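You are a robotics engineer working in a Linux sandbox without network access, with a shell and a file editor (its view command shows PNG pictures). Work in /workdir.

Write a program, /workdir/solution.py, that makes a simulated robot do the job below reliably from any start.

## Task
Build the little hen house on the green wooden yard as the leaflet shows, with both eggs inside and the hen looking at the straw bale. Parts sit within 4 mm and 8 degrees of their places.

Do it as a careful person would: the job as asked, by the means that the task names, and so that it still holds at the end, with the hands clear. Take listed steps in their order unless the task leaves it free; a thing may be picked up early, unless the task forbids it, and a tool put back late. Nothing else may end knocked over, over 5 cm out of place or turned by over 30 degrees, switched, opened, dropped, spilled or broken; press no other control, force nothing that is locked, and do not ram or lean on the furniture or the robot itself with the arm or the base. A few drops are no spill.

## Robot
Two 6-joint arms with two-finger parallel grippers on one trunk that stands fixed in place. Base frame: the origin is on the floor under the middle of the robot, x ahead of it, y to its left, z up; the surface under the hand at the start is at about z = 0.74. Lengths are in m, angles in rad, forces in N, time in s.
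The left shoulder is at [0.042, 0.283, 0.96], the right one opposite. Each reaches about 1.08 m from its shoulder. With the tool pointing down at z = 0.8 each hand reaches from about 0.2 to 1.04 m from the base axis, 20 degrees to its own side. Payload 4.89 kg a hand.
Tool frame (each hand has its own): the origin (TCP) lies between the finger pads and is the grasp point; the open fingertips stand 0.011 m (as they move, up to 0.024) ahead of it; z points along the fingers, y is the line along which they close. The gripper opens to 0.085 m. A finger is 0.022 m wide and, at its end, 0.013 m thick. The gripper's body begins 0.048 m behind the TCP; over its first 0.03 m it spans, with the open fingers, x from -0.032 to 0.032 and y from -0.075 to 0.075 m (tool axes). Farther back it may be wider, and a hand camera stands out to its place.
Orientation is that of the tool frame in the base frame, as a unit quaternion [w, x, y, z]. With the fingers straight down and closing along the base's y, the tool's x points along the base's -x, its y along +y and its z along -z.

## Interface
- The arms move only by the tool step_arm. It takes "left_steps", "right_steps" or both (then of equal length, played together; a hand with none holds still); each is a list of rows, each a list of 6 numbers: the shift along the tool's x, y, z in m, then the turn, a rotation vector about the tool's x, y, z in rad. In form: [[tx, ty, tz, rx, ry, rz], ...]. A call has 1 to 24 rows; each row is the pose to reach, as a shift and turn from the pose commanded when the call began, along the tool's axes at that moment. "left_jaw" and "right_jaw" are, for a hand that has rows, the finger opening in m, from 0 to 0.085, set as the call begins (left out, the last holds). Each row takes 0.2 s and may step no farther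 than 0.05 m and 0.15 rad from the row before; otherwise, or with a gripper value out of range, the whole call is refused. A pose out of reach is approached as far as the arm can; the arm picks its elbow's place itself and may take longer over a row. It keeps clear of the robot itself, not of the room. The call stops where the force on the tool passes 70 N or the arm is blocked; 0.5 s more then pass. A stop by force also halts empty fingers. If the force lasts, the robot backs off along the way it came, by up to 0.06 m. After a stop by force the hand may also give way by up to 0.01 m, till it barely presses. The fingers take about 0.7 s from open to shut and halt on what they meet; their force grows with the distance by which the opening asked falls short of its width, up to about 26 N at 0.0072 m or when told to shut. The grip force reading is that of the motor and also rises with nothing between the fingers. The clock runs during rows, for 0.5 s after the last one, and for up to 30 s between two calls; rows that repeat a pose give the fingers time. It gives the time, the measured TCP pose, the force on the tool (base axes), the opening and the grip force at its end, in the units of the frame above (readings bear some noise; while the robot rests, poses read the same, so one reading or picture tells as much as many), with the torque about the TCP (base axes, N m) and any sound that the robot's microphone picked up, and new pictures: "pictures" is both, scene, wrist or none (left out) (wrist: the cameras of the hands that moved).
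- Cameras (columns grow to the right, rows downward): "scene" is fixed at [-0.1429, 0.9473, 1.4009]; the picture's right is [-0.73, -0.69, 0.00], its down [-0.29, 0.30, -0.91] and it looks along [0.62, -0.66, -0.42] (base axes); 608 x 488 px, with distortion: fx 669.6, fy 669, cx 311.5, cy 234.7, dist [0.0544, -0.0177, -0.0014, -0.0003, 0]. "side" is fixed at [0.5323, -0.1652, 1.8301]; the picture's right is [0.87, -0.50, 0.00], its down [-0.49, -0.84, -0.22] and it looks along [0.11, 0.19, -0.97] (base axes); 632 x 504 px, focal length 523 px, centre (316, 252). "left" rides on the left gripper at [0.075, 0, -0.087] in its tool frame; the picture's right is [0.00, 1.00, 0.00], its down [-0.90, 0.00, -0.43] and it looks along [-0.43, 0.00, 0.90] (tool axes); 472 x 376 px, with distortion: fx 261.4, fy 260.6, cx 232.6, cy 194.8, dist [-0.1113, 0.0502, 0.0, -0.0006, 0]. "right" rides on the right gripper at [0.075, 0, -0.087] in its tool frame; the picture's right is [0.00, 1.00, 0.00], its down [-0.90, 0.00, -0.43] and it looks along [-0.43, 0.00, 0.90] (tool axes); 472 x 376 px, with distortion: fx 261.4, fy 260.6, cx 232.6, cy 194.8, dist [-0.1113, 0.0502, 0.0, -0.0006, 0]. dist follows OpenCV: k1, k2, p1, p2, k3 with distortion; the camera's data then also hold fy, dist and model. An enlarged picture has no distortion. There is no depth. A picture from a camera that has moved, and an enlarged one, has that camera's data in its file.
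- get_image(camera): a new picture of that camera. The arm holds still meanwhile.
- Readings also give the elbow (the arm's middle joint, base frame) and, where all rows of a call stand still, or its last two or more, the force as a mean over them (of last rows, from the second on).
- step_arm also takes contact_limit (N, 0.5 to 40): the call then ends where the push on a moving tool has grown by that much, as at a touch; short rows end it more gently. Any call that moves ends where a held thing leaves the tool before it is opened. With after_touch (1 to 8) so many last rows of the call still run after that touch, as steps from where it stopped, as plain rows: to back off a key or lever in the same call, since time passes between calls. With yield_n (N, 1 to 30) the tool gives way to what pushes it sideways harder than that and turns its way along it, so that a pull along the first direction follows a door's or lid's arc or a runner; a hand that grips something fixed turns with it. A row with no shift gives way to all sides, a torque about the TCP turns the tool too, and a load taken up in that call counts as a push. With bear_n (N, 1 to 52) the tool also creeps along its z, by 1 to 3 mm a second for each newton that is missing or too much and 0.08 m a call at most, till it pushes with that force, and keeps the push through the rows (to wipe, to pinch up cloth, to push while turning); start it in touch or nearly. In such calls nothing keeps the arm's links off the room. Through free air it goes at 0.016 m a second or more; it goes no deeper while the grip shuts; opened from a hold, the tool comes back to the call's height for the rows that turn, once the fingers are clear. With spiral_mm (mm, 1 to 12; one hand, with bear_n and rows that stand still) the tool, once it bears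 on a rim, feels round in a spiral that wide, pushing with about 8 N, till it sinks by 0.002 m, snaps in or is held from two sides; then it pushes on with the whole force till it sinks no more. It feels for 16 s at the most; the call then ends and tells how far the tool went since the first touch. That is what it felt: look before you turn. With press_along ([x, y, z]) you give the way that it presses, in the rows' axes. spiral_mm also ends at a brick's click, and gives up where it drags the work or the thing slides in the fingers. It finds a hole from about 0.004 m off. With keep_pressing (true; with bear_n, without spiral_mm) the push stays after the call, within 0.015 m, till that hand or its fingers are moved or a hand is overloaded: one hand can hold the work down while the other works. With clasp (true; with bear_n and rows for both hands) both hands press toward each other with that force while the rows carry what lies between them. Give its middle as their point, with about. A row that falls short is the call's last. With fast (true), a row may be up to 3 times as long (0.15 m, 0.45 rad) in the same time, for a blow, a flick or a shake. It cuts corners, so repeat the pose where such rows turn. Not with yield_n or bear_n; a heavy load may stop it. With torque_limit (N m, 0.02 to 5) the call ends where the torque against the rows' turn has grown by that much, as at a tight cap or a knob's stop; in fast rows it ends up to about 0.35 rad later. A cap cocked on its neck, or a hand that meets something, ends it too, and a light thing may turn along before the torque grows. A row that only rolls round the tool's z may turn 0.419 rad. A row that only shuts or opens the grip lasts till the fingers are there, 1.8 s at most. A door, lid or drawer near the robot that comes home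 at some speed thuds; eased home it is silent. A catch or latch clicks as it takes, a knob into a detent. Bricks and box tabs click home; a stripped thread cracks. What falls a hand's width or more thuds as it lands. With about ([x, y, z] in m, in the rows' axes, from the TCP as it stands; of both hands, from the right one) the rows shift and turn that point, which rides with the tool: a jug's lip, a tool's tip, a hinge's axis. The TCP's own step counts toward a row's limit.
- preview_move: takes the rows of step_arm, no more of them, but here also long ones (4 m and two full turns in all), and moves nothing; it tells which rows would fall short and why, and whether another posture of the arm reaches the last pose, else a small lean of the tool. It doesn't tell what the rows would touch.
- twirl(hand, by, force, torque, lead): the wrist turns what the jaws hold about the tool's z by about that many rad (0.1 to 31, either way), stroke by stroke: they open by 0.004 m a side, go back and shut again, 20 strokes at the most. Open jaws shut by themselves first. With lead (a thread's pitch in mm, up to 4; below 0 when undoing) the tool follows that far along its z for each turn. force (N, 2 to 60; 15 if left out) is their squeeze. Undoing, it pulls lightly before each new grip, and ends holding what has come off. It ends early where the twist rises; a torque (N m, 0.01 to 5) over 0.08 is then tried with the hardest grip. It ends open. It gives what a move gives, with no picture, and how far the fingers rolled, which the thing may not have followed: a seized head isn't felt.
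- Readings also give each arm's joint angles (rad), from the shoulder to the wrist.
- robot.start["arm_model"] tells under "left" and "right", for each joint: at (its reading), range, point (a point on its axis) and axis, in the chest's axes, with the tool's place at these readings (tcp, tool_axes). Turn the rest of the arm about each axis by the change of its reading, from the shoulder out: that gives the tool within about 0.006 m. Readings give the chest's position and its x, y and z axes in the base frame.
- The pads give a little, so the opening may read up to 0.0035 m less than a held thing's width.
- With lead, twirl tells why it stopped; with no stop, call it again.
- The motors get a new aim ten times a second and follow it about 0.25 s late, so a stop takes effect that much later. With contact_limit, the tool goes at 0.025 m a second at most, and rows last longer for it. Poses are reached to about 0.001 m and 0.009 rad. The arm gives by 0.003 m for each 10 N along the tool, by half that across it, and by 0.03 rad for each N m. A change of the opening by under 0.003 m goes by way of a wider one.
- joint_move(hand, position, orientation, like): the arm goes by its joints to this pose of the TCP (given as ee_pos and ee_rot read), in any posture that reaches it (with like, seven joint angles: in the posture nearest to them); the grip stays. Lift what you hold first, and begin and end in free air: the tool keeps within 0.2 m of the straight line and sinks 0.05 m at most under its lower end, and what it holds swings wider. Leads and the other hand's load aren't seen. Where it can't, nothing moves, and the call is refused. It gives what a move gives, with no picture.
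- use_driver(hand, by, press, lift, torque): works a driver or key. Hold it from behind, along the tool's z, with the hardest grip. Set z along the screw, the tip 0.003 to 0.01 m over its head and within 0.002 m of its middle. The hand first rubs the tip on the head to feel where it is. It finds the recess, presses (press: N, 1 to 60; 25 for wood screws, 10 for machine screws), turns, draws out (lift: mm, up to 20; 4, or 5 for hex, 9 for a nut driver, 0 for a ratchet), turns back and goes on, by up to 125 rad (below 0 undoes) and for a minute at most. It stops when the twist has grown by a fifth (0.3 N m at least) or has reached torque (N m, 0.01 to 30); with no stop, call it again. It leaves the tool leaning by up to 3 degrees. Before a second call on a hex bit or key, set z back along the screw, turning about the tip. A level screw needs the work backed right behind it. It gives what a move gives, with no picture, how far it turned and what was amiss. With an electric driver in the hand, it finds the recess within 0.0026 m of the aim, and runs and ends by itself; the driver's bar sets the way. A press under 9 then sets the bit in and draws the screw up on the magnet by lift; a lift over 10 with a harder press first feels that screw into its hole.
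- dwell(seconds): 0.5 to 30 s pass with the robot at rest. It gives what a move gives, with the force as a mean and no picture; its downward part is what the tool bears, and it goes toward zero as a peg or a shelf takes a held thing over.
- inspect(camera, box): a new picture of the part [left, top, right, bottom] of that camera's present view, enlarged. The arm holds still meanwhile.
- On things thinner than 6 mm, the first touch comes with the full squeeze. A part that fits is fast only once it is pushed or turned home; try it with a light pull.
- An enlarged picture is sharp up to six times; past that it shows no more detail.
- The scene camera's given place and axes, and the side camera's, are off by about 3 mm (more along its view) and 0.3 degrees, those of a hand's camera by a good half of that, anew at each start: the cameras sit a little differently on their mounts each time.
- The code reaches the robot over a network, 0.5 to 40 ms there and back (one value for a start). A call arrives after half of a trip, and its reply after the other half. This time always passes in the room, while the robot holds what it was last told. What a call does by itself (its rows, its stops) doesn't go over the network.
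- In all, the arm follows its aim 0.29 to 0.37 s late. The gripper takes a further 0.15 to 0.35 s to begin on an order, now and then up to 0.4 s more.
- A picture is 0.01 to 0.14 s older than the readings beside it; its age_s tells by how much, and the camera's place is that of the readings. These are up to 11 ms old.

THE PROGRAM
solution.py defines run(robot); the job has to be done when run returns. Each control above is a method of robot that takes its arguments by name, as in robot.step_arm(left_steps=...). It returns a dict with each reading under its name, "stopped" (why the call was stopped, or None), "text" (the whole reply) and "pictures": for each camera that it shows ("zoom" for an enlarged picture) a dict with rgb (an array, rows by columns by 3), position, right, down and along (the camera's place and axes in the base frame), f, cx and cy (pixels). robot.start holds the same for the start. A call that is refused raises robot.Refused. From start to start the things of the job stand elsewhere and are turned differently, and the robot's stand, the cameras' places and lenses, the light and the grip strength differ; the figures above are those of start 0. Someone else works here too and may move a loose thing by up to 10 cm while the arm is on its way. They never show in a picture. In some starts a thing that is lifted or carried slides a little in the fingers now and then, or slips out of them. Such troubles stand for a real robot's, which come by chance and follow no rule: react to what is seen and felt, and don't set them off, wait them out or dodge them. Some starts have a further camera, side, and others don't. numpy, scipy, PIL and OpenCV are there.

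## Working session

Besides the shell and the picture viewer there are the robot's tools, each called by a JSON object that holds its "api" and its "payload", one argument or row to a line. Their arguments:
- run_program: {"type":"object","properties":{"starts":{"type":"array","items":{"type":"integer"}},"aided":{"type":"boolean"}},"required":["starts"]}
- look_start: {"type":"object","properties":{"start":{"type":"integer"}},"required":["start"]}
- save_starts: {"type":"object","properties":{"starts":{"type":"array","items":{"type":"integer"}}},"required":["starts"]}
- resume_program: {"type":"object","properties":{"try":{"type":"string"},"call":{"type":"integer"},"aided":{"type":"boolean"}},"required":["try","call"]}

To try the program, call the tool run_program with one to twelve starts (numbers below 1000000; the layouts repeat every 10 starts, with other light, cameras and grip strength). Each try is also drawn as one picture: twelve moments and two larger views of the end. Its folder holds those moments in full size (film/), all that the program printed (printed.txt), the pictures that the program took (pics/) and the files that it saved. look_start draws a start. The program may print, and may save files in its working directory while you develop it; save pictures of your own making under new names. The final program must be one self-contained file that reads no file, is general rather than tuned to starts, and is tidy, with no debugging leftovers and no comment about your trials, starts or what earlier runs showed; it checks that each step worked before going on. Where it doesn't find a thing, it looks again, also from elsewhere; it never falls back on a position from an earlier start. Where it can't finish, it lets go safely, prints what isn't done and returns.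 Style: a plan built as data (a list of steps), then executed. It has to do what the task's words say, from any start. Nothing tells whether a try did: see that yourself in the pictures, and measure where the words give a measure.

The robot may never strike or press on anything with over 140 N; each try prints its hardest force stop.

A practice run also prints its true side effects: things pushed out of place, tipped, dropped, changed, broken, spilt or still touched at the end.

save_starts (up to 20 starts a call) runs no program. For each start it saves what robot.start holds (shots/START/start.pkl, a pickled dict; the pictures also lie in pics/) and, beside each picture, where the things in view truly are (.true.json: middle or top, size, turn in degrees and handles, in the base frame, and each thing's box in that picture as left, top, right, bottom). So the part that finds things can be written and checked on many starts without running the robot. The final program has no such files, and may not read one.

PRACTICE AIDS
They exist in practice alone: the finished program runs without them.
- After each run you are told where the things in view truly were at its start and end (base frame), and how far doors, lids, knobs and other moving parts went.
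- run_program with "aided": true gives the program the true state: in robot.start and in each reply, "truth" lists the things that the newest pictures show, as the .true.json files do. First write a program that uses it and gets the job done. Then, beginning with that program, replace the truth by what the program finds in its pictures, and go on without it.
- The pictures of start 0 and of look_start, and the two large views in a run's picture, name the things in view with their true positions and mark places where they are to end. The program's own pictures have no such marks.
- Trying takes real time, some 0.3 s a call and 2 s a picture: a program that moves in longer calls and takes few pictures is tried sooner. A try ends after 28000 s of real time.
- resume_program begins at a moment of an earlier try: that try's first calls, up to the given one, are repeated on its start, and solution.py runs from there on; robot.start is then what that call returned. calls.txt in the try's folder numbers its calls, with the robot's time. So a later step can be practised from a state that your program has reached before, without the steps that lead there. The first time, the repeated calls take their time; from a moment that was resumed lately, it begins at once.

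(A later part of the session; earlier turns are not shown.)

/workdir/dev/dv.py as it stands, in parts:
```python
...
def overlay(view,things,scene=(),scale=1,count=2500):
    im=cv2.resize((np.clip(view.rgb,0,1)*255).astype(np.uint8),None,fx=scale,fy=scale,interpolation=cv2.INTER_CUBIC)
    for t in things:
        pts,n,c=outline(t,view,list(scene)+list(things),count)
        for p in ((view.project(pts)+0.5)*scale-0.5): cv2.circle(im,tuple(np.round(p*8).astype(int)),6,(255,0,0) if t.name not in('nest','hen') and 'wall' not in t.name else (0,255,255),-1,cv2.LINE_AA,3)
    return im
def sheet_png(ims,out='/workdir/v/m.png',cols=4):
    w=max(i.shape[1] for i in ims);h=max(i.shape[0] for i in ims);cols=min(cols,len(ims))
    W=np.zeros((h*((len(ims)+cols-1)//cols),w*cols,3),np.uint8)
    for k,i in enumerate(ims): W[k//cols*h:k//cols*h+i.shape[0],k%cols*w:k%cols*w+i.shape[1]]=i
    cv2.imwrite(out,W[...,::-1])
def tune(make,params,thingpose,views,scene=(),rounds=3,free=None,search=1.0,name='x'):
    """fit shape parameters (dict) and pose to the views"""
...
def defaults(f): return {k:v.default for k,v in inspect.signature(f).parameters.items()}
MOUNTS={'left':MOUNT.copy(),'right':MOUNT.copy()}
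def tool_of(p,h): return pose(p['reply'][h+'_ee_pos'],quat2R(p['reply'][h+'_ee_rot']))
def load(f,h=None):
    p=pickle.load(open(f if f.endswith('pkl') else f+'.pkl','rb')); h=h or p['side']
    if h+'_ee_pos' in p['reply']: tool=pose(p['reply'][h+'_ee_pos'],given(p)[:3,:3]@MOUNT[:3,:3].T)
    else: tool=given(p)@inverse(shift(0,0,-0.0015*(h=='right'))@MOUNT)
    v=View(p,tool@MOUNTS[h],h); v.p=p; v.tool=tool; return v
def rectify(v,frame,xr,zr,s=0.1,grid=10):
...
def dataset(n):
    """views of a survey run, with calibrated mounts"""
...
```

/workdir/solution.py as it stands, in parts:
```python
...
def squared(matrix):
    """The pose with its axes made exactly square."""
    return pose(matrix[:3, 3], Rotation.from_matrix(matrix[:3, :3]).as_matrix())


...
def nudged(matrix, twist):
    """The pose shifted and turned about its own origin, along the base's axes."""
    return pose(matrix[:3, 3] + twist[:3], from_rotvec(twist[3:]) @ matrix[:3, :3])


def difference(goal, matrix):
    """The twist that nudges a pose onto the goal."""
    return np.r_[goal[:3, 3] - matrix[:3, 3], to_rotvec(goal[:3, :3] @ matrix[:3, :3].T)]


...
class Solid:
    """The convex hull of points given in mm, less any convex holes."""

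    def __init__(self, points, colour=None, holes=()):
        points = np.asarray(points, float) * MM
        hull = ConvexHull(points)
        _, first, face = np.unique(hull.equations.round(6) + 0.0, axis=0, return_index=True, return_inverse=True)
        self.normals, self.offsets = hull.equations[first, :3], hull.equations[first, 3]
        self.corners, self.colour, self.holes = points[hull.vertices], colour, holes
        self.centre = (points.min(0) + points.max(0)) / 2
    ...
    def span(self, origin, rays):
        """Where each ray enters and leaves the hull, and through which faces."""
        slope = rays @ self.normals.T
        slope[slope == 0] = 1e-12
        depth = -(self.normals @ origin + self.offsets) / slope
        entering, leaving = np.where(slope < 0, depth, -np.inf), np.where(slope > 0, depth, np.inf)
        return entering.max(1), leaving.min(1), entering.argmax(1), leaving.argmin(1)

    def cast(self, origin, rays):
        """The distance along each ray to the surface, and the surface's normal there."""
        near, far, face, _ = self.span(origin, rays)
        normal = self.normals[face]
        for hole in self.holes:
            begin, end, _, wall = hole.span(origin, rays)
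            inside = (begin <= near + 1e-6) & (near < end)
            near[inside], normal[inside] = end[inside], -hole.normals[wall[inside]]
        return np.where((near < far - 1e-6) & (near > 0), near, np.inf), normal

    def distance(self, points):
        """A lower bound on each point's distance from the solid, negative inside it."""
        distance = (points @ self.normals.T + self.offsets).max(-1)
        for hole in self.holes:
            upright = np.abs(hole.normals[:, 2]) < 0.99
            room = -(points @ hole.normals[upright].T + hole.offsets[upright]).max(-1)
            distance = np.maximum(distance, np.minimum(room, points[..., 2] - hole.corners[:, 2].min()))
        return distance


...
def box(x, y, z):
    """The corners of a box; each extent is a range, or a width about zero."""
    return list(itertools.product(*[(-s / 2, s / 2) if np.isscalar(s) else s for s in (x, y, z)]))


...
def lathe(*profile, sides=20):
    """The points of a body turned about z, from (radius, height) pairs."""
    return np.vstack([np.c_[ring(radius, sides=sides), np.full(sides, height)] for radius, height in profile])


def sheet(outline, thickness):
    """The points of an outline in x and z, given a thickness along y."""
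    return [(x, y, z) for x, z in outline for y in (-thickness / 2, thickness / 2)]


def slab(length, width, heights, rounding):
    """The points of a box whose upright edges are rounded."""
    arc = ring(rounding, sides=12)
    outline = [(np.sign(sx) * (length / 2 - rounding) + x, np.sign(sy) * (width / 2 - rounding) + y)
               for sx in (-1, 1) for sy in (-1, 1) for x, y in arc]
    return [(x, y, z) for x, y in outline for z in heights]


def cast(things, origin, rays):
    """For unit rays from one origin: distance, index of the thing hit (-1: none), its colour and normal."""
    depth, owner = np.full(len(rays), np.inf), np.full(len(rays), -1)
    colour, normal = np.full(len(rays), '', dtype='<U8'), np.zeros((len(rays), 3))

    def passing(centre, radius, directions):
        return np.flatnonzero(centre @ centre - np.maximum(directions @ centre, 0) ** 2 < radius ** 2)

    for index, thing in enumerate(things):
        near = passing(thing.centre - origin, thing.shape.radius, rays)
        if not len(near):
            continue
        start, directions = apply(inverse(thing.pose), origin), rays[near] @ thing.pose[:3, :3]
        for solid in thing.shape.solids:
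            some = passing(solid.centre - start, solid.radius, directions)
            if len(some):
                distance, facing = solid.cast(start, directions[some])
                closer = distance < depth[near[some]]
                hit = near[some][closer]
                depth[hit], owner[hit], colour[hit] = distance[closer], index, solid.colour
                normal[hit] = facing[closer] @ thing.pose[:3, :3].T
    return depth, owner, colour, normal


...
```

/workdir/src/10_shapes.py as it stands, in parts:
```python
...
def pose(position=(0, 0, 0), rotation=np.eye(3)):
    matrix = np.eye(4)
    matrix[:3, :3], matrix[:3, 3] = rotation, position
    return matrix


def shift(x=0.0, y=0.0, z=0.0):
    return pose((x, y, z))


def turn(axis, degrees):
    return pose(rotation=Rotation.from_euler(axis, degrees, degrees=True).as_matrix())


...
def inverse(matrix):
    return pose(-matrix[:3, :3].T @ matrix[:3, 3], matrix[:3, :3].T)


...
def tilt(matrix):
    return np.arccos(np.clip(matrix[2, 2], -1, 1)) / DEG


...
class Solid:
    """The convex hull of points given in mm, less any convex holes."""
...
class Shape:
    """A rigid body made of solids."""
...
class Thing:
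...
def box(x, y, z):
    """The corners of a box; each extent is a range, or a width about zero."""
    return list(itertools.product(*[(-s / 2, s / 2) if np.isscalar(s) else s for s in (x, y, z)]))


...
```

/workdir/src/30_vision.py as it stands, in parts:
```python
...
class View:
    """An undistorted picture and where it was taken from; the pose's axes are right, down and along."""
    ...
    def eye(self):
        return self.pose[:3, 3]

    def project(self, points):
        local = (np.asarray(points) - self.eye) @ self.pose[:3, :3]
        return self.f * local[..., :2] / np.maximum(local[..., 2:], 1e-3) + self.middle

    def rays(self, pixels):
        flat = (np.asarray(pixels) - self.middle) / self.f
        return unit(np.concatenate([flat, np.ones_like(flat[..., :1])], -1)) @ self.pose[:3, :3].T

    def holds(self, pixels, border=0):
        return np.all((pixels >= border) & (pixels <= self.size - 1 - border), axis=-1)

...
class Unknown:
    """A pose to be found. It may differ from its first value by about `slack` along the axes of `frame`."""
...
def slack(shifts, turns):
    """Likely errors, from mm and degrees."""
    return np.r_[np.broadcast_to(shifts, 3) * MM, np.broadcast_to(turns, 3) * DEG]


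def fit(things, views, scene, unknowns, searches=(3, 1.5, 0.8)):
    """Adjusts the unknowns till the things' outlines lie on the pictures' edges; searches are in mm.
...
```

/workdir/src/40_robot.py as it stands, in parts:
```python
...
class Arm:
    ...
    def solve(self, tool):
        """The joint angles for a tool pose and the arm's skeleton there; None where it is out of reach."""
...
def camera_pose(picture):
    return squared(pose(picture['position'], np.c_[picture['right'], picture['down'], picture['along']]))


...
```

View /workdir/v/m.png

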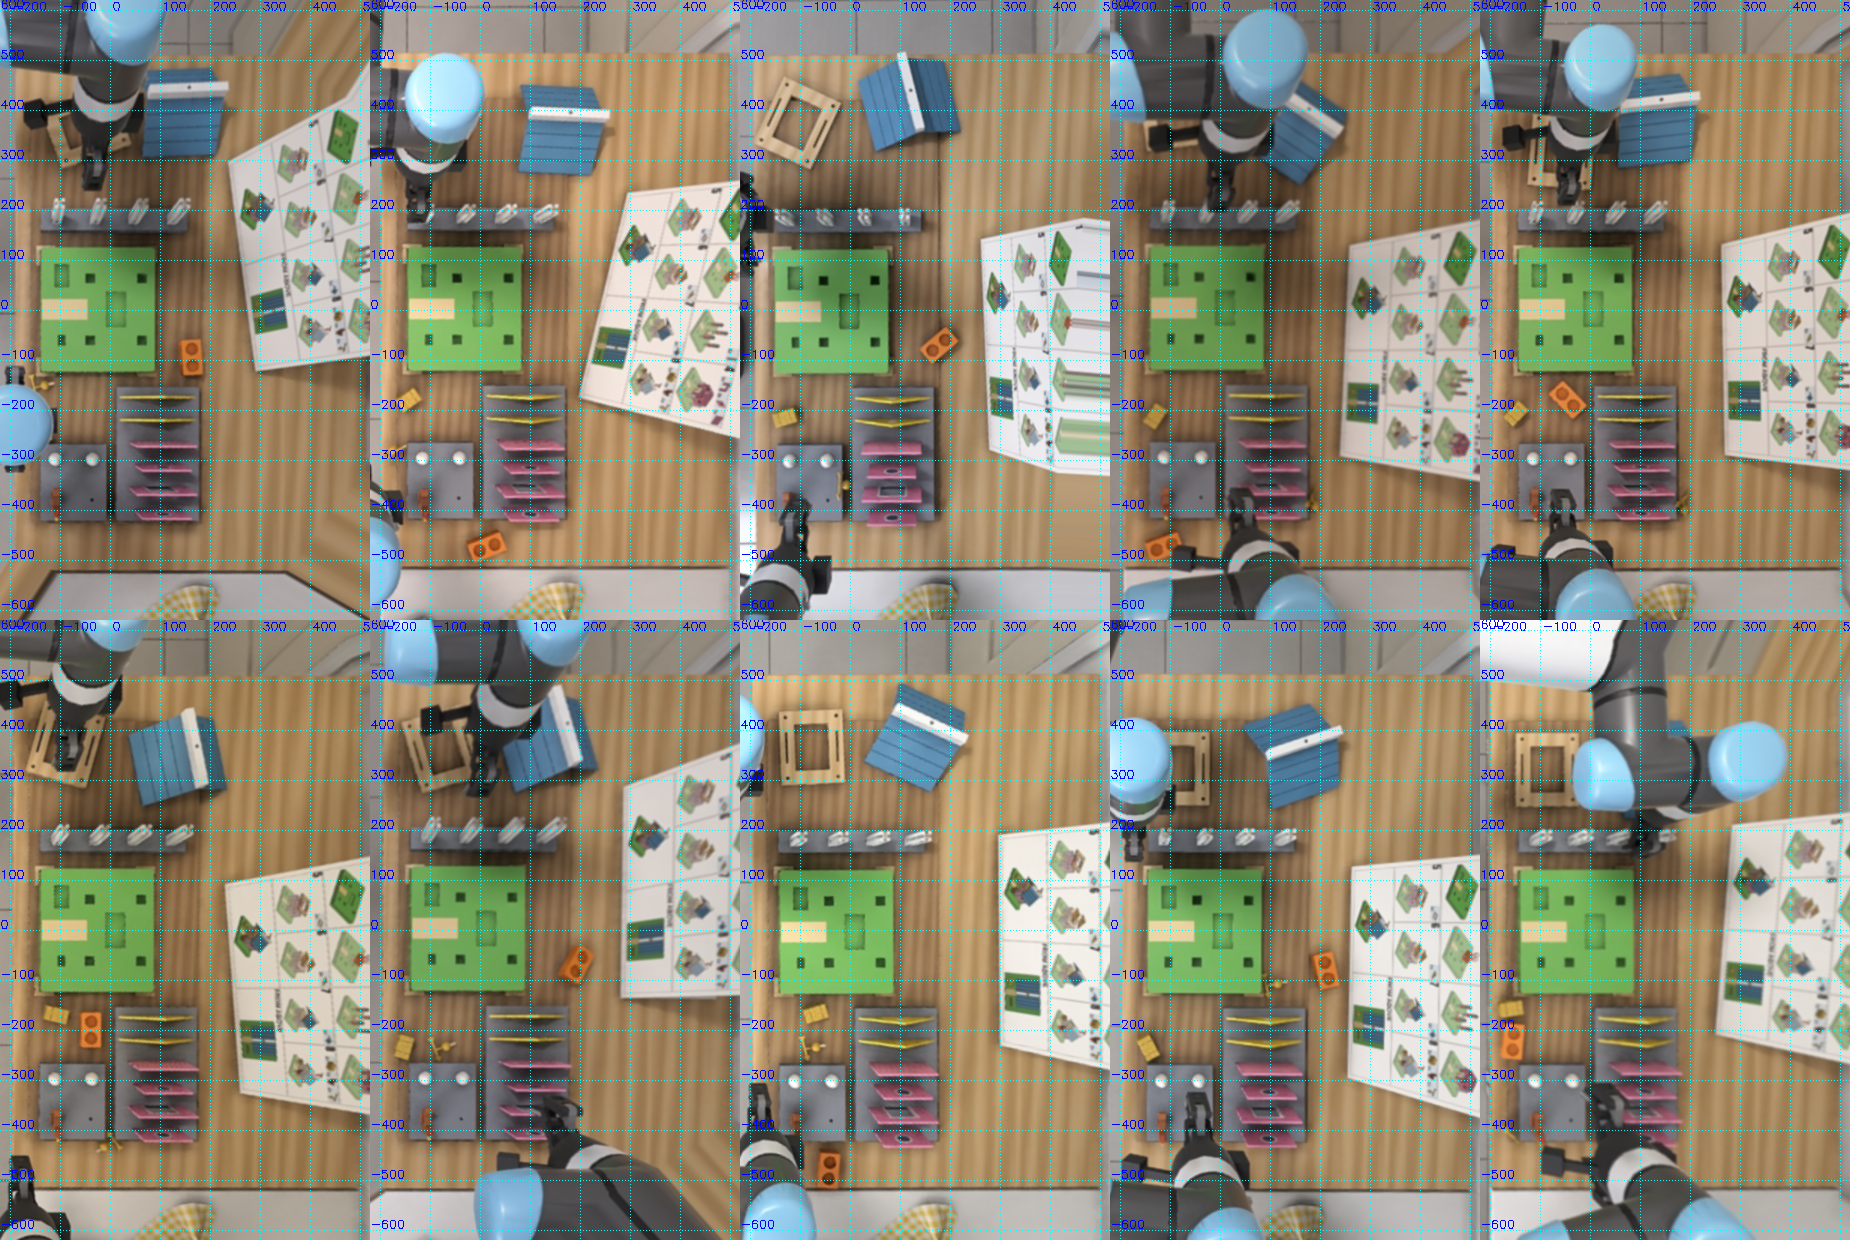

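```bash
cd /workdir; cat > /tmp/a.py <<'E'
exec(open('/workdir/dev/dv.py').read())
ims=[]
for k,(x,y,yaw) in ((0,(.262,.088,7.5)),(8,(.26,-.085,-1))):
    s=pickle.load(open(f'/workdir/shots/{k}/start.pkl','rb')); vs=[View(p,camera_pose(p),c) for c,p in s['pictures'].items() if c in('side','scene')]
    H=pickle.load(open(glob.glob(f'/workdir/runs/01[01]_start3{k}')[0]+'/cal.pkl','rb'))[0]
    best=[]
    for sl in range(35,75,5):
        t=Thing('l',Shape(Solid(box((0,297),420,(-3,0)),'white')),H@shift(x,y,-.030)@turn('z',yaw)@turn('y',-sl))
        best.append((fit([t],vs,[],[Unknown(t.pose.copy(),slack(8,3),[t])],(20,10,5,3))['l'],sl,t))
    q,sl,t=max(best,key=lambda b:b[0]); print(q,sl,tilt(t.pose),(inverse(H)@t.pose)[:3,3],t.pose[2,3])
    ims+=[overlay(v,[t]) for v in vs]
MOUNTS.update(pickle.load(open('/workdir/dev/mounts0.pkl','rb')))
D4='/workdir/runs/004_start0/'
vs=[load(D4+'bale0','right'),load(D4+'bale1','right')]
def tri(vs,pxs):
    A=np.zeros((3,3));b=np.zeros(3)
    for v,p in zip(vs,pxs):
        d=v.rays(np.array(p,float));M=np.eye(3)-np.outer(d,d);A+=M;b+=M@v.eye
    return np.linalg.solve(A,b)
def bale(l=44,w=28,h=30): return Shape(Solid(box(w,l,(0,h)),'straw'))
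for n,c in((33,(-.136,-.211)),):
    H,V,tr=dataset(n); rs=[v for k,v in V.items() if k[:2]=='rs' and k[-1] in'ab']
    best=[]
    for yaw in range(-50,-20,5):
        t=Thing('b',BALE,H@shift(*c,-.0255)@turn('z',yaw)); best.append((fit([t],rs,[],[Unknown(t.pose.copy(),slack((4,4,1),(1,1,5)),[t])],(5,3,1.5))['b'],t))
    q,t=max(best,key=lambda b:b[0]); print(q); t=tune(bale,defaults(bale),t.pose,rs,[],4,slack((2,2,.1),(.1,.1,2)),1.5)
    ims+=[overlay(v,[t]) for v in rs if v.holds(v.project(t.centre),30)][:4]
sheet_png(ims)
E
python3 /tmp/a.py
```

```text
0.6956444113610513 60 59.90556506399124 [ 0.26  0.08 -0.02] 0.754900023302931
0.7756478939994944 50 59.861406360539924 [ 0.26 -0.08 -0.03] 0.7408013027389123
0.626306525249373
x {'l': 43.18, 'w': 27.5, 'h': 29.53} [490.4  -84.77 746.76] [  0.89  -1.55 -33.37] w 0.62
```

View /workdir/v/m.png

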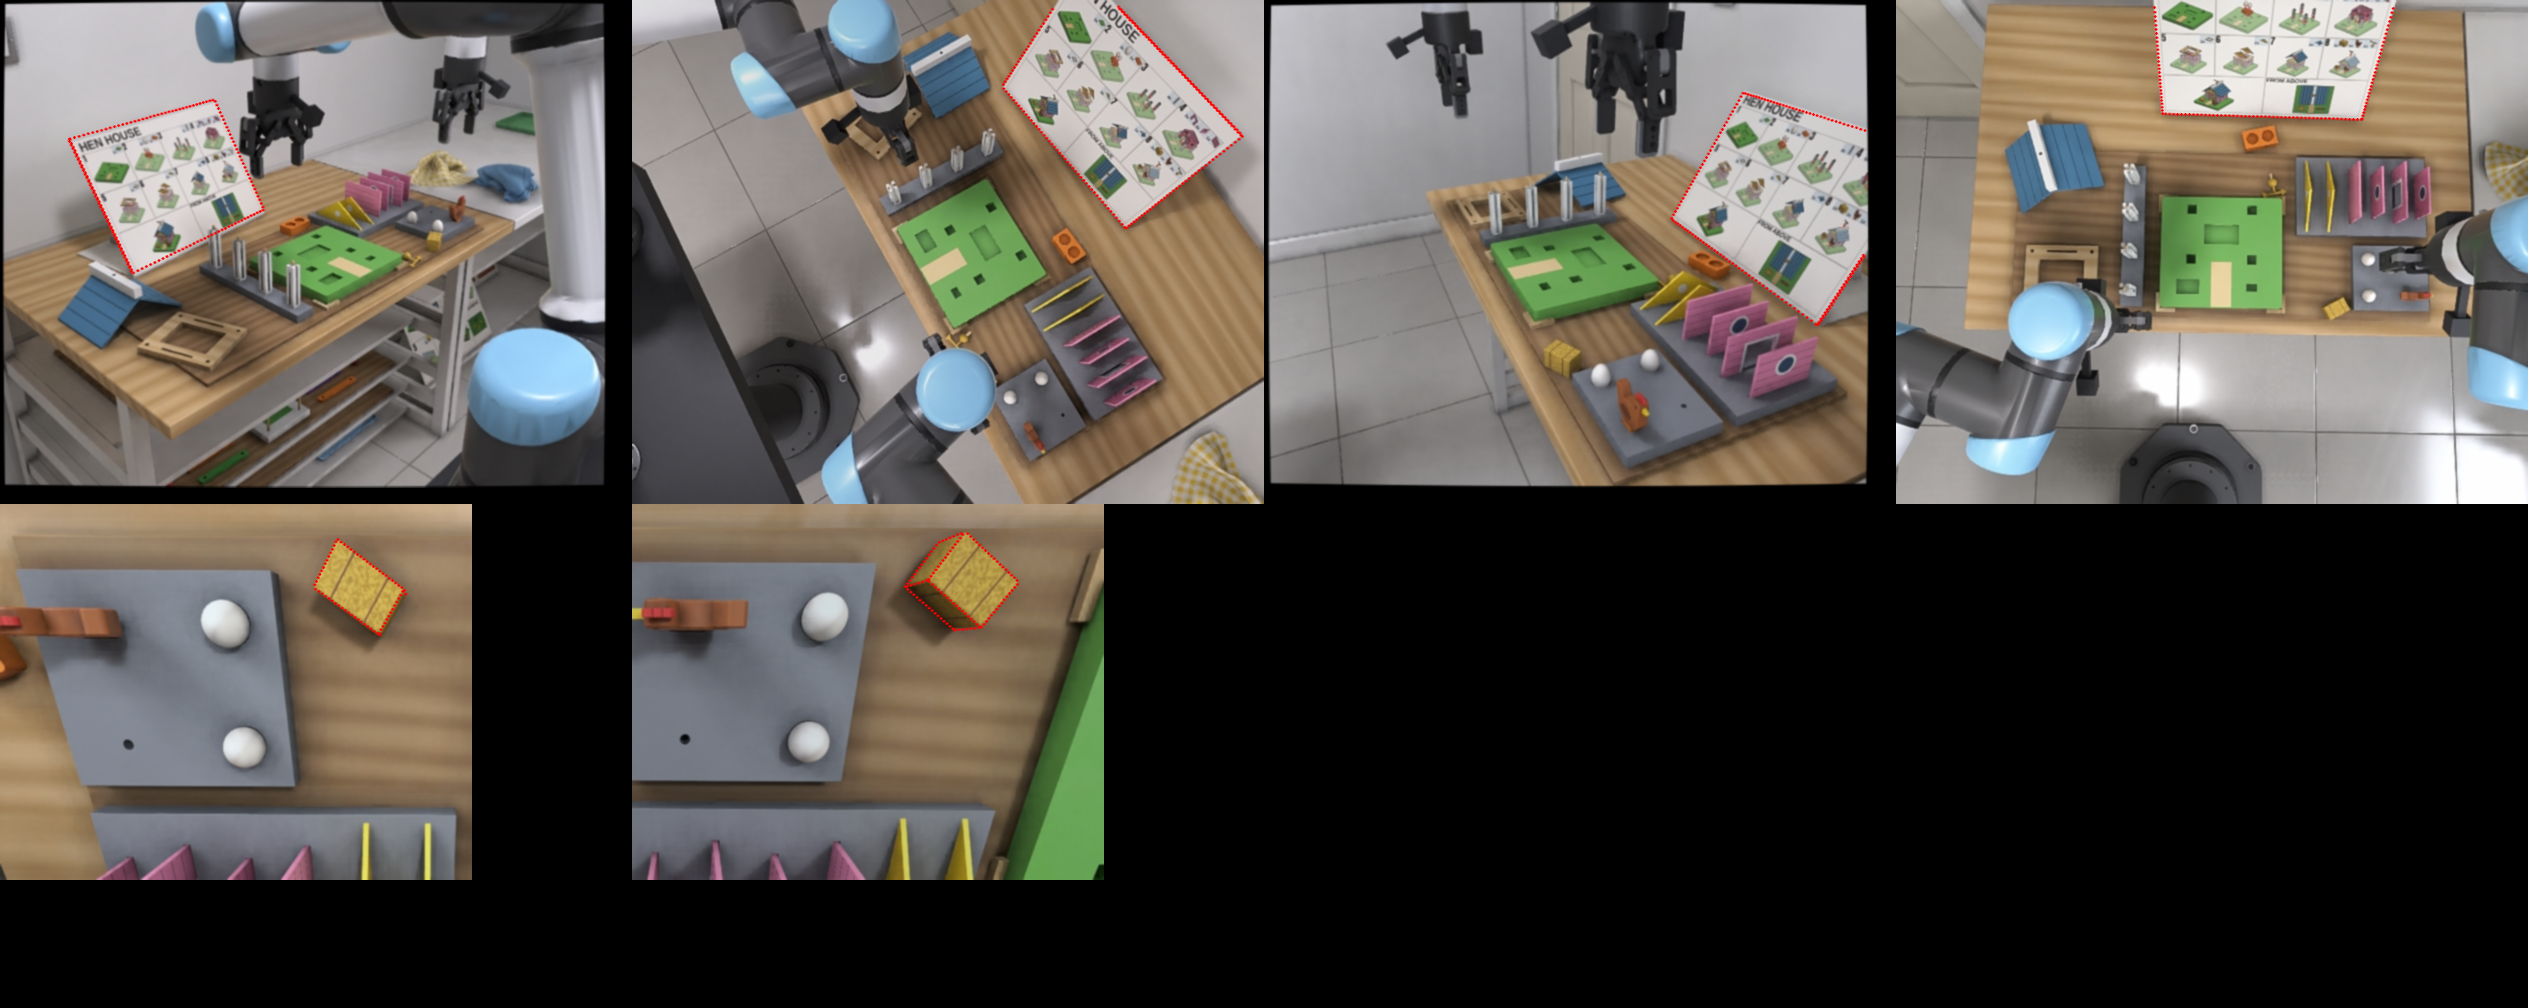

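```bash
cd /workdir; cat > /tmp/a.py <<'E'
exec(open('/workdir/dev/dv.py').read())
H,V,tr=dataset(33)
def top(v,z,xr,yr,s,g=10): return rectify(v,H@shift(z=z-.7735)@turn('x',-90),xr,yr,s,g)
ims=[top(V['rs1a'],.748,(-190,-90),(-460,-360),.25),top(V['vane2'],.748,(120,220),(-460,-360),.25)]
H,V,tr=dataset(37)
ims+=[top(V['ls1'],.748,(-190,-90),(380,480),.25)]
MOUNTS.update(pickle.load(open('/workdir/dev/mounts0.pkl','rb')))
H=shift(.725,.025,.7735); v=load('/workdir/runs/004_start0/vane0','right')
ims+=[top(v,.758,(-190,-90),(-180,-80),.25)]
H,V,tr=dataset(33)
ims+=[top(V['rs3a'],.758,(30,130),(-170,-70),.25),top(V['ls3a'],.758,(30,130),(70,170),.25)]
MOUNTS.update(pickle.load(open('/workdir/dev/mounts0.pkl','rb')))
v=load('/workdir/runs/009_start0/window_0'); g=tool_of(v.p,'right'); ims.append(rectify(v,g@turn('x',180)@shift(0,0,-.083),(-50,50),(-10,90),.25,10))
v=load('/workdir/runs/009_start0/gable_0'); g=tool_of(v.p,'right'); ims.append(rectify(v,g@turn('x',180)@shift(0,0,-.05),(-50,50),(-30,70),.25,10))
sheet_png(ims)
E
python3 /tmp/a.py
```

```text
(no output)
```

View /workdir/v/m.png

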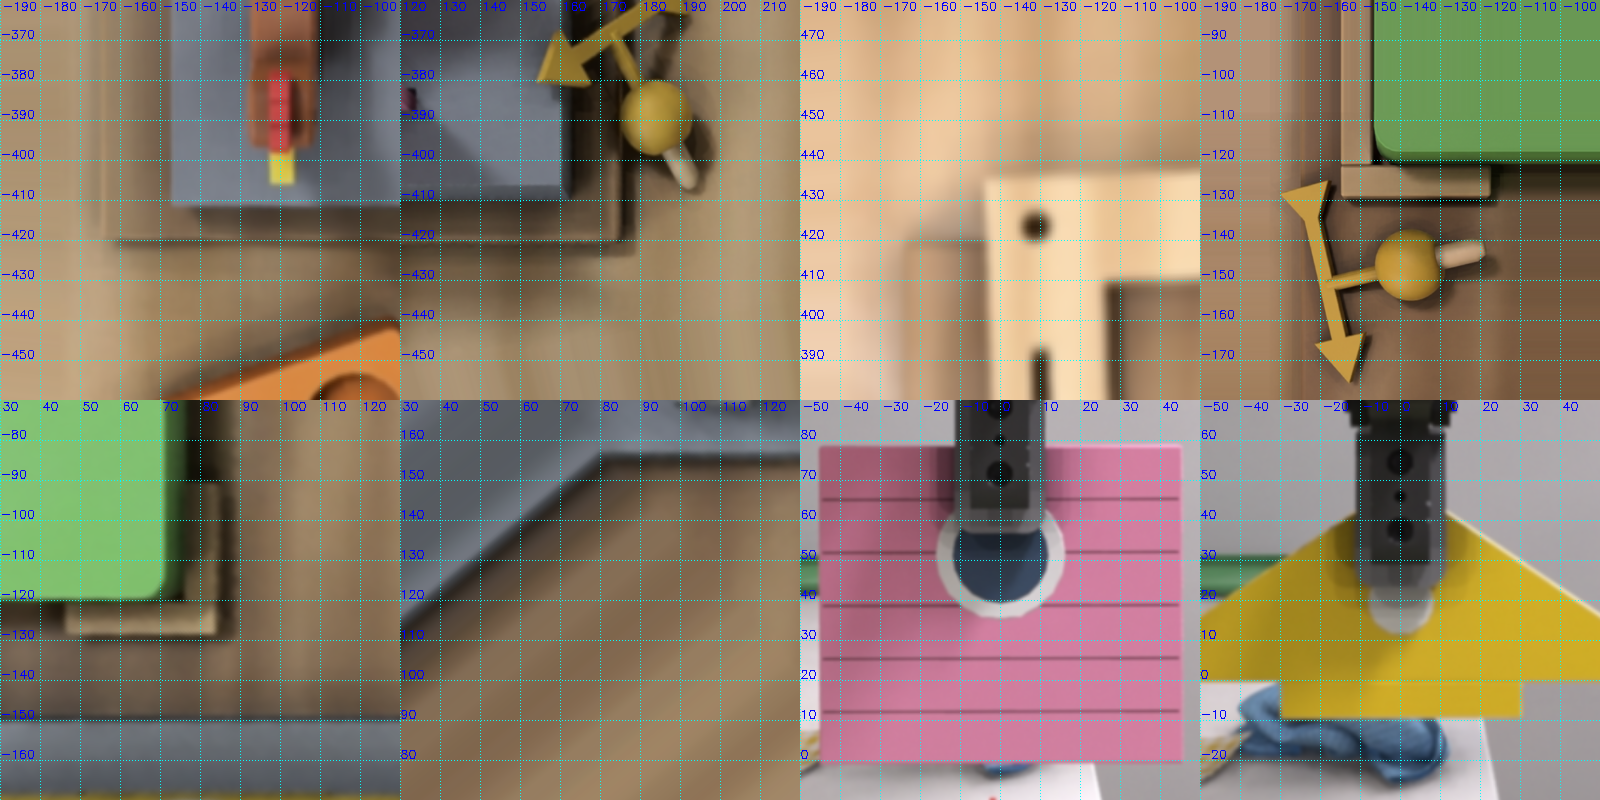

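```bash
cd /workdir; cat > src/10_shapes.py <<'E'
"""Builds the hen house from the leaflet.

The parts are found by fitting their outlines to the hand cameras' pictures. Each step of PLAN takes one part,
measures how it lies in the fingers while the other hand watches, feels it into its place and checks it there.
"""
import functools
import itertools
from dataclasses import dataclass, field

import cv2
import numpy as np
from scipy.spatial import ConvexHull
from scipy.spatial.transform import Rotation

MM = 0.001
DEG = np.pi / 180
X, Y, Z = np.eye(3)
GREEN, BLUE, GREY, WOOD, PINK, YELLOW, ORANGE, ANY = range(8)


# ---------------------------------------------------------------- poses

def pose(position=(0, 0, 0), rotation=np.eye(3)):
    matrix = np.eye(4)
    matrix[:3, :3], matrix[:3, 3] = rotation, position
    return matrix


def shift(x=0.0, y=0.0, z=0.0):
    return pose((x, y, z))


def shift_mm(x=0.0, y=0.0, z=0.0):
    return shift(x * MM, y * MM, z * MM)


def from_rotvec(vector):
    return Rotation.from_rotvec(vector).as_matrix()


def to_rotvec(rotation):
    return Rotation.from_matrix(rotation).as_rotvec()


def turn(axis, degrees):
    return pose(rotation=from_rotvec(axis * degrees * DEG))


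def squared(matrix):
    """The pose with its axes made exactly square."""
    return pose(matrix[:3, 3], Rotation.from_matrix(matrix[:3, :3]).as_matrix())


def inverse(matrix):
    return pose(-matrix[:3, :3].T @ matrix[:3, 3], matrix[:3, :3].T)


def apply(matrix, points):
    return np.asarray(points) @ matrix[:3, :3].T + matrix[:3, 3]


def nudged(matrix, twist):
    """The pose shifted and turned about its own origin, along the base's axes."""
    return pose(matrix[:3, 3] + twist[:3], from_rotvec(twist[3:]) @ matrix[:3, :3])


def difference(goal, matrix):
    """The twist that nudges a pose onto the goal."""
    return np.r_[goal[:3, 3] - matrix[:3, 3], to_rotvec(goal[:3, :3] @ matrix[:3, :3].T)]


def norm(vectors):
    return np.linalg.norm(vectors, axis=-1)


def unit(vectors):
    return vectors / np.maximum(norm(vectors), 1e-12)[..., None]


def heading(vector):
    return np.arctan2(vector[1], vector[0]) / DEG


def angle(one, other):
    return np.arccos(np.clip(one @ other, -1, 1)) / DEG


def swing(start, end):
    """The shortest turn that takes one direction to another, as a rotation vector."""
    return unit(np.cross(start, end)) * angle(start, end) * DEG


# ---------------------------------------------------------------- shapes

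class Solid:
    """The convex hull of points given in mm, less any convex holes."""

    def __init__(self, points, colour=ANY, holes=()):
        points = np.asarray(points, float) * MM
        hull = ConvexHull(points)
        _, first, face = np.unique(hull.equations.round(6) + 0.0, axis=0, return_index=True, return_inverse=True)
        self.normals, self.offsets = hull.equations[first, :3], hull.equations[first, 3]
        self.corners, self.colour, self.holes = points[hull.vertices], colour, holes
        self.low, self.high = points.min(0), points.max(0)
        self.centre, self.volume = (self.low + self.high) / 2, hull.volume
        self.radius = norm(points - self.centre).max()
        edges, sides = [], []
        for index, (triangle, neighbours) in enumerate(zip(hull.simplices, hull.neighbors)):
            for k, other in enumerate(neighbours):
                if face[index] < face[other]:
                    edges.append(points[np.delete(triangle, k)])
                    sides.append((face[index], face[other]))
        self.edges, self.sides = np.array(edges), np.array(sides)

    def span(self, origin, rays):
        """Where each ray enters and leaves the hull, and through which faces."""
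        slope = rays @ self.normals.T
        slope[slope == 0] = 1e-12
        depth = -(self.normals @ origin + self.offsets) / slope
        entering, leaving = np.where(slope < 0, depth, -np.inf), np.where(slope > 0, depth, np.inf)
        return entering.max(1), leaving.min(1), entering.argmax(1), leaving.argmin(1)

    def cast(self, origin, rays):
        """The distance along each ray to the surface, and the surface's normal there."""
        near, far, face, _ = self.span(origin, rays)
        normal = self.normals[face]
        for hole in self.holes:
            begin, end, _, wall = hole.span(origin, rays)
            inside = (begin <= near + 1e-6) & (near < end)
            near[inside], normal[inside] = end[inside], -hole.normals[wall[inside]]
        return np.where((near < far - 1e-6) & (near > 0), near, np.inf), normal

    def distance(self, points):
        """A lower bound on each point's distance from the solid, negative inside it."""
        distance = (self.normals @ points.T + self.offsets[:, None]).max(0)
        beside = norm(np.maximum(np.abs(points - self.centre) - (self.high - self.centre), 0))
        distance = np.where(beside > 0, np.maximum(distance, beside), distance)
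        for hole in self.holes:
            walls = (self.corners @ hole.normals.T + hole.offsets).max(0) > 1e-6
            distance = np.maximum(distance, -(hole.normals[walls] @ points.T + hole.offsets[walls, None]).max(0))
        return distance


class Shape:
    """A rigid body made of solids; the first one has its main colour."""

    def __init__(self, *solids):
        self.solids, self.colour = solids, solids[0].colour
        self.corners = np.vstack([solid.corners for solid in solids])
        self.centre = (self.corners.min(0) + self.corners.max(0)) / 2
        self.radius = norm(self.corners - self.centre).max()

    @functools.cached_property
    def wire(self):
        """Points along the edges."""
        edges = np.concatenate([piece.edges for solid in self.solids for piece in (solid, *solid.holes)])
        points = np.vstack([np.linspace(a, b, int(norm(b - a) / (3.5 * MM)) + 2) for a, b in edges])
        return points[np.unique((points / (2.5 * MM)).round(), axis=0, return_index=True)[1]]

    def distance(self, points):
        return np.min([solid.distance(points) for solid in self.solids], axis=0)

    def clearance(self, points, limit):
        """The least distance of the points from the shape, or the limit if they are all farther off."""
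        points = points[norm(points - self.centre) < self.radius + limit]
        for solid in self.solids:
            near = np.all((points > solid.low - max(limit, 0)) & (points < solid.high + max(limit, 0)), axis=1)
            if near.any():
                limit = min(limit, solid.distance(points[near]).min())
        return limit


@dataclass(eq=False)
class Thing:
    shape: Shape
    pose: np.ndarray

    @property
    def centre(self):
        return apply(self.pose, self.shape.centre)

    @property
    def corners(self):
        return apply(self.pose, self.shape.corners)


def gap(thing, others, limit):
    """The room between a thing and the nearest of some others, up to a limit."""
    for other in others:
        if limit > 0 and norm(thing.centre - other.centre) < thing.shape.radius + other.shape.radius + limit:
            relative = inverse(other.pose) @ thing.pose
            limit = other.shape.clearance(apply(relative, thing.shape.wire), limit)
            limit = thing.shape.clearance(apply(inverse(relative), other.shape.wire), limit)
    return limit


def cast(things, origin, rays):
    """For unit rays from one origin: distance, index of the thing hit (-1: none), its colour and normal."""
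    depth, owner = np.full(len(rays), np.inf), np.full(len(rays), -1)
    colour, normal = np.full(len(rays), ANY), np.zeros((len(rays), 3))

    def passing(centre, radius, directions):
        return np.flatnonzero(centre @ centre - np.maximum(directions @ centre, 0) ** 2 < radius ** 2)

    for index, thing in enumerate(things):
        near = passing(thing.centre - origin, thing.shape.radius, rays)
        if not len(near):
            continue
        start, directions = apply(inverse(thing.pose), origin), rays[near] @ thing.pose[:3, :3]
        for solid in thing.shape.solids:
            some = passing(solid.centre - start, solid.radius, directions)
            if len(some):
                distance, facing = solid.cast(start, directions[some])
                closer = distance < depth[near[some]]
                hit = near[some][closer]
                depth[hit], owner[hit], colour[hit] = distance[closer], index, solid.colour
                normal[hit] = facing[closer] @ thing.pose[:3, :3].T
    return depth, owner, colour, normal


def box(x, y, z):
    """The corners of a box; each extent is a range, or a width about zero."""
    return list(itertools.product(*[(-s / 2, s / 2) if np.isscalar(s) else s for s in (x, y, z)]))


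def moved(points, x=0.0, y=0.0, z=0.0):
    return np.asarray(points, float) + (x, y, z)


def ring(a, b=None, sides=20):
    angles = np.arange(sides) * 2 * np.pi / sides
    return np.c_[a * np.cos(angles), (b or a) * np.sin(angles)]


def lathe(*profile, sides=20):
    """The points of a body turned about z, from (radius, height) pairs."""
    return np.vstack([np.c_[ring(radius, sides=sides), np.full(sides, height)] for radius, height in profile])


def sheet(outline, thickness):
    """The points of an outline in x and z, given a thickness along y."""
    return [(x, y, z) for x, z in outline for y in (-thickness / 2, thickness / 2)]


def slab(length, width, heights, rounding):
    """The points of a box whose upright edges are rounded."""
    return [(a * (length / 2 - rounding) + x, b * (width / 2 - rounding) + y, z)
            for a in (-1, 1) for b in (-1, 1) for x, y in ring(rounding, sides=12) for z in heights]
E
cat > src/20_parts.py <<'E'


# ---------------------------------------------------------------- the kit, in mm

class Part(Shape):
    """A kind of part.

    pinches: where fingers can close on it, each as (direction, width, point midway between the pads);
    twins: the poses that lay the part onto itself; depth: how far it sinks into its place, in mm."""

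    def __init__(self, name, *solids, pinches, twins, depth):
        super().__init__(*solids)
        self.name, self.pinches, self.twins, self.depth = name, pinches, twins, depth * MM


def about_z(count):
    return [turn(Z, 360 * k / count) for k in range(count)]


def either_way_up(height):
    return about_z(2) + [shift_mm(z=height) @ turn(axis, 180) for axis in (X, Y)]


def wall(name, length, *features, holes=()):
    return Part(name, Solid(box(length, 4, (0, 79)), PINK, holes), *features,
                pinches=[(Y, 4, (0, 0, 0)), (Z, 79, (0, 0, 39.5))], twins=about_z(2), depth=81)


def disc(radius, height, thickness, colour):
    return Solid(sheet(ring(radius) + (0, height), thickness), colour)


CORNERS = list(itertools.product((-1, 1), repeat=2))
BOARD_TOP, TABLE_TOP = -25.5, -33.5

YARD = Shape(
    Solid(moved(slab(220, 240, (BOARD_TOP, 0), 6), -35), GREEN,
          [Solid(moved(box(18.7, 18.7, (-17, 0)), 50 * x, 60 * y)) for x, y in CORNERS]
          + [Solid(box(39, 69, (-5.5, 0))), Solid(moved(box(15, 20.9, (-14, 0)), -105, -60)),
             Solid(moved(box(29.2, 45.2, (-8, 0)), -105, 65))]),
    Solid(box((-143, -55), 40, (0, 0.1)), WOOD))
BRACKETS = Shape(*[Solid(moved(box(a, b, (BOARD_TOP, -15.5)), x * (119 - a / 2) - 35, y * (129 - b / 2)), WOOD)
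                   for x, y in CORNERS for a, b in ((38, 8), (8, 38))])
GROUND = Shape(Solid(box((-165, 175), 840, (TABLE_TOP, BOARD_TOP))), Solid(box((-200, 500), 1800, (-80, TABLE_TOP))))
POST_RACK, WALL_RACK, TRAY = (Shape(Solid(box(*size, (0, 17)), GREY)) for size in ((285, 42), (160, 260), (128, 148)))
LEAFLET = Shape(Solid(sheet([(0, 0), (150, 260), (160, 260), (160, -8), (5, -8)], 420), GREY))

NEST = Part(
    'nest', Solid(slab(38, 68, (0, 20), 2), ORANGE, [Solid(moved(lathe((12.3, 20), (12.3, 11)), 0, y)) for y in (-16, 16)]),
    pinches=[(X, 38, (0, 0, 0)), (Y, 68, (0, 0, 0)), (Z, 20, (0, 0, 10))], twins=about_z(2), depth=5.5)
EGG = Part(
    'egg', Solid(lathe((5.5, 0), (8.2, 1.6), (10.4, 4.2), (12, 8), (12.5, 12), (12, 17), (10.4, 22), (7.4, 27),
                       (4.2, 30.3), (1.5, 31.8), sides=16), GREY),
    pinches=[(X, 25, (0, 0, 0))], twins=about_z(16), depth=8)
POST = Part(
    'post', Solid(box(18, 18, (0, 17)), GREY), Solid(box(8.2, 8.2, (17, 98)), GREY),
    *[Solid(moved(box(6.5, 6.5, (17, 98)), 5.75 * x, 5.75 * y), GREY) for x, y in CORNERS],
    Solid(lathe((2.9, 98), (2.9, 104), (1.7, 107), sides=12), WOOD),
    pinches=[(X, 18, (0, 0, 0))], twins=about_z(4), depth=17)
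PLAIN_WALL = wall('plain wall', 110)
WINDOW_WALL = wall('window wall', 90, disc(16, 52.5, 4.2, GREY), disc(12, 52.5, 4.4, ANY))
DOOR_WALL = wall('doorway wall', 110, Solid(box(56, 4, (0, 62)), GREY, [Solid(box(48, 4, (0, 58)))]),
                 holes=[Solid(box(56, 4, (0, 62)))])
FRAME = Part(
    'ceiling frame',
    Solid(box(124, 144, (0, 10)), WOOD,
          [Solid(box(68, 88, (0, 10)))] + [Solid(moved(box(4.6, 61.3, (0, 10)), x)) for x in (-50, 50)]
          + [Solid(moved(lathe((3.7, 0), (3.7, 10), sides=12), 50 * x, 60 * y)) for x, y in CORNERS]),
    pinches=[(X, 28, (48, 0, 0)), (Y, 28, (0, 58, 0)), (Z, 10, (0, 0, 5))], twins=either_way_up(10), depth=9)
GABLE = Part(
    'gable', Solid(sheet([(-74, 0), (74, 0), (0, 50)], 4), YELLOW), Solid(box(60, 4, (-9, 0)), YELLOW), disc(8, 20, 4.2, GREY),
    pinches=[(Y, 4, (0, 0, 0)), (Z, 59, (0, 0, 20.5))], twins=about_z(2), depth=9)
ROOF = Part(
    'roof',
    *[Solid([(x, side * y, z) for x in (-72, 72) for y, z in ((0, 0), (86, -58), (88, -55), (0, 4.4))], BLUE) for side in (-1, 1)],
    Solid(box(144, 16, (-1, 24.5)), GREY, [Solid(lathe((3.4, 11.5), (3.4, 24.5), sides=12))]),
    Solid([(x, y, z) for x in (-46, 46) for y, z in ((0, 0), (20.7, -14), (-20.7, -14))], WOOD),
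    pinches=[(Y, 16, (0, 0, 0)), (unit(np.array([0, 58, 86])), 3.6, (0, 0, 2.2))], twins=about_z(2), depth=14)
BALE = Part(
    'straw bale', Solid(box(27.7, 43.6, (0, 29.8)), YELLOW),
    pinches=[(X, 28, (0, 0, 0)), (Y, 44, (0, 0, 0)), (Z, 30, (0, 0, 15))], twins=either_way_up(29.8), depth=8)
HEN = Part(
    'hen', Solid(sheet(ring(22.3, 16.3, 24) + (0, 33), 14), ORANGE), Solid(box(20, 14, (0, 18)), ORANGE),
    Solid(sheet([(-22, 34), (-29.3, 53.3), (-28.3, 56.3), (-20.3, 57.3), (-10, 43)], 14), ORANGE),
    Solid(sheet([(5.6, 45), (8.2, 59.3), (10.7, 62.3), (14.7, 63.6), (19.7, 62.8), (22.7, 60.3), (23.7, 56.3), (21.5, 36)], 14),
          ORANGE),
    Solid(sheet([(8.2, 62), (8.2, 67), (10.5, 69), (22, 69), (24.2, 67), (24.2, 62)], 5), ORANGE),
    Solid(sheet([(23, 51.7), (23, 58), (31, 54.5)], 5), YELLOW),
    pinches=[(Y, 14, (0, 0, 0)), (X, 45, (0, 0, 0))], twins=about_z(1), depth=14)
VANE = Part(
    'weather vane', Solid(lathe(*[(9 * np.cos(a), 9 * np.sin(a)) for a in np.linspace(-51, 80, 8) * DEG], sides=16), YELLOW),
    Solid(lathe((3, -7), (3, -16.5), (1.8, -19), sides=12), WOOD), Solid(lathe((2, 8), (2, 23), sides=12), YELLOW),
    Solid(box((-18, 14), 3, (21, 25)), YELLOW), Solid(sheet([(14, 16), (14, 30), (26, 23)], 3), YELLOW),
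    Solid(sheet([(-26, 16), (-26, 30), (-17.5, 25), (-17.5, 21)], 3), YELLOW),
    pinches=[(Y, 3, (0, 0, 0))] + [(turn(Z, 22.5 * k)[:3, 0], 18, (0, 0, 0)) for k in range(8)], twins=about_z(1), depth=12)

# What each holder's slots can take, and how it stands there.
SEATS = {
    POST_RACK: {POST: [shift_mm(x, 0, 4) for x in (-112.5, -37.5, 37.5, 112.5)]},
    WALL_RACK: {part: [shift_mm(0, y, z) for y in range(-111, 112, 22) if y % 44 == 21]
                for part, z in ((DOOR_WALL, 4), (WINDOW_WALL, 4), (PLAIN_WALL, 4), (GABLE, 17.5))},
    TRAY: {EGG: [shift_mm(36 * x, 46 * y, 12) for x, y in CORNERS],
           HEN: [shift_mm(36 * x, 34 * y, 4) @ turn(Z, way) for x, y in CORNERS for way in (-90, 90)],
           VANE: [shift_mm(36 * x, 34 * y, 24) @ turn(Z, way) for x, y in CORNERS for way in (0, 90, 180, 270)]}}


def tip_depth(opening):
    """How far ahead of the TCP the fingertips stand."""
    return np.sqrt(0.0575 ** 2 - (opening / 2 - 0.0057) ** 2) - 0.033


@functools.lru_cache(maxsize=None)
def gripper(opening):
    """The hand in its tool frame, for an opening in whole mm."""
    pad, tip = opening / 2, tip_depth(opening * MM) / MM

    def pair(width, *outline):
        return [Solid([(x, side * y, z) for x in (-width / 2, width / 2) for y, z in outline]) for side in (-1, 1)]

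    return Shape(
        *pair(22, (pad, tip), (pad + 7.5, tip), (pad + 13.5, tip - 6), (pad + 13.5, tip - 40), (pad, tip - 40)),
        *pair(30, (pad + 1, tip - 40), (pad + 15, tip - 38), (pad + 33, tip - 47), (pad + 33, tip - 57), (pad + 3, tip - 57)),
        *pair(39, (pad + 2.5, tip - 46), (pad + 16, tip - 46), (21, -84), (7, -84)),
        *pair(26, (62, -35), (76, -35), (71, -95), (40, -92), (40, -78)),
        Solid(box(60, 46, (-102, -48)) + box(64, 84, (-102, -78))), Solid(lathe((39, -102), (39, -170), sides=12)),
        Solid(box((-57, -30), 36, (-124, -84))),
        Solid(box((62, 99), 36, (-118, -91)) + box((75, 90), 36, (-91, -84)) + box((35, 40), 12, (-128, -116))))


def hand_at(tool, opening):
    return Thing(gripper(int(np.clip(round(opening / MM), 0, 85))), tool)
E
python3 -c "print([y for y in range(-111, 112, 22) if y % 44 == 21])"
```

```text
[-111, -67, -23, 21, 65, 109]
```

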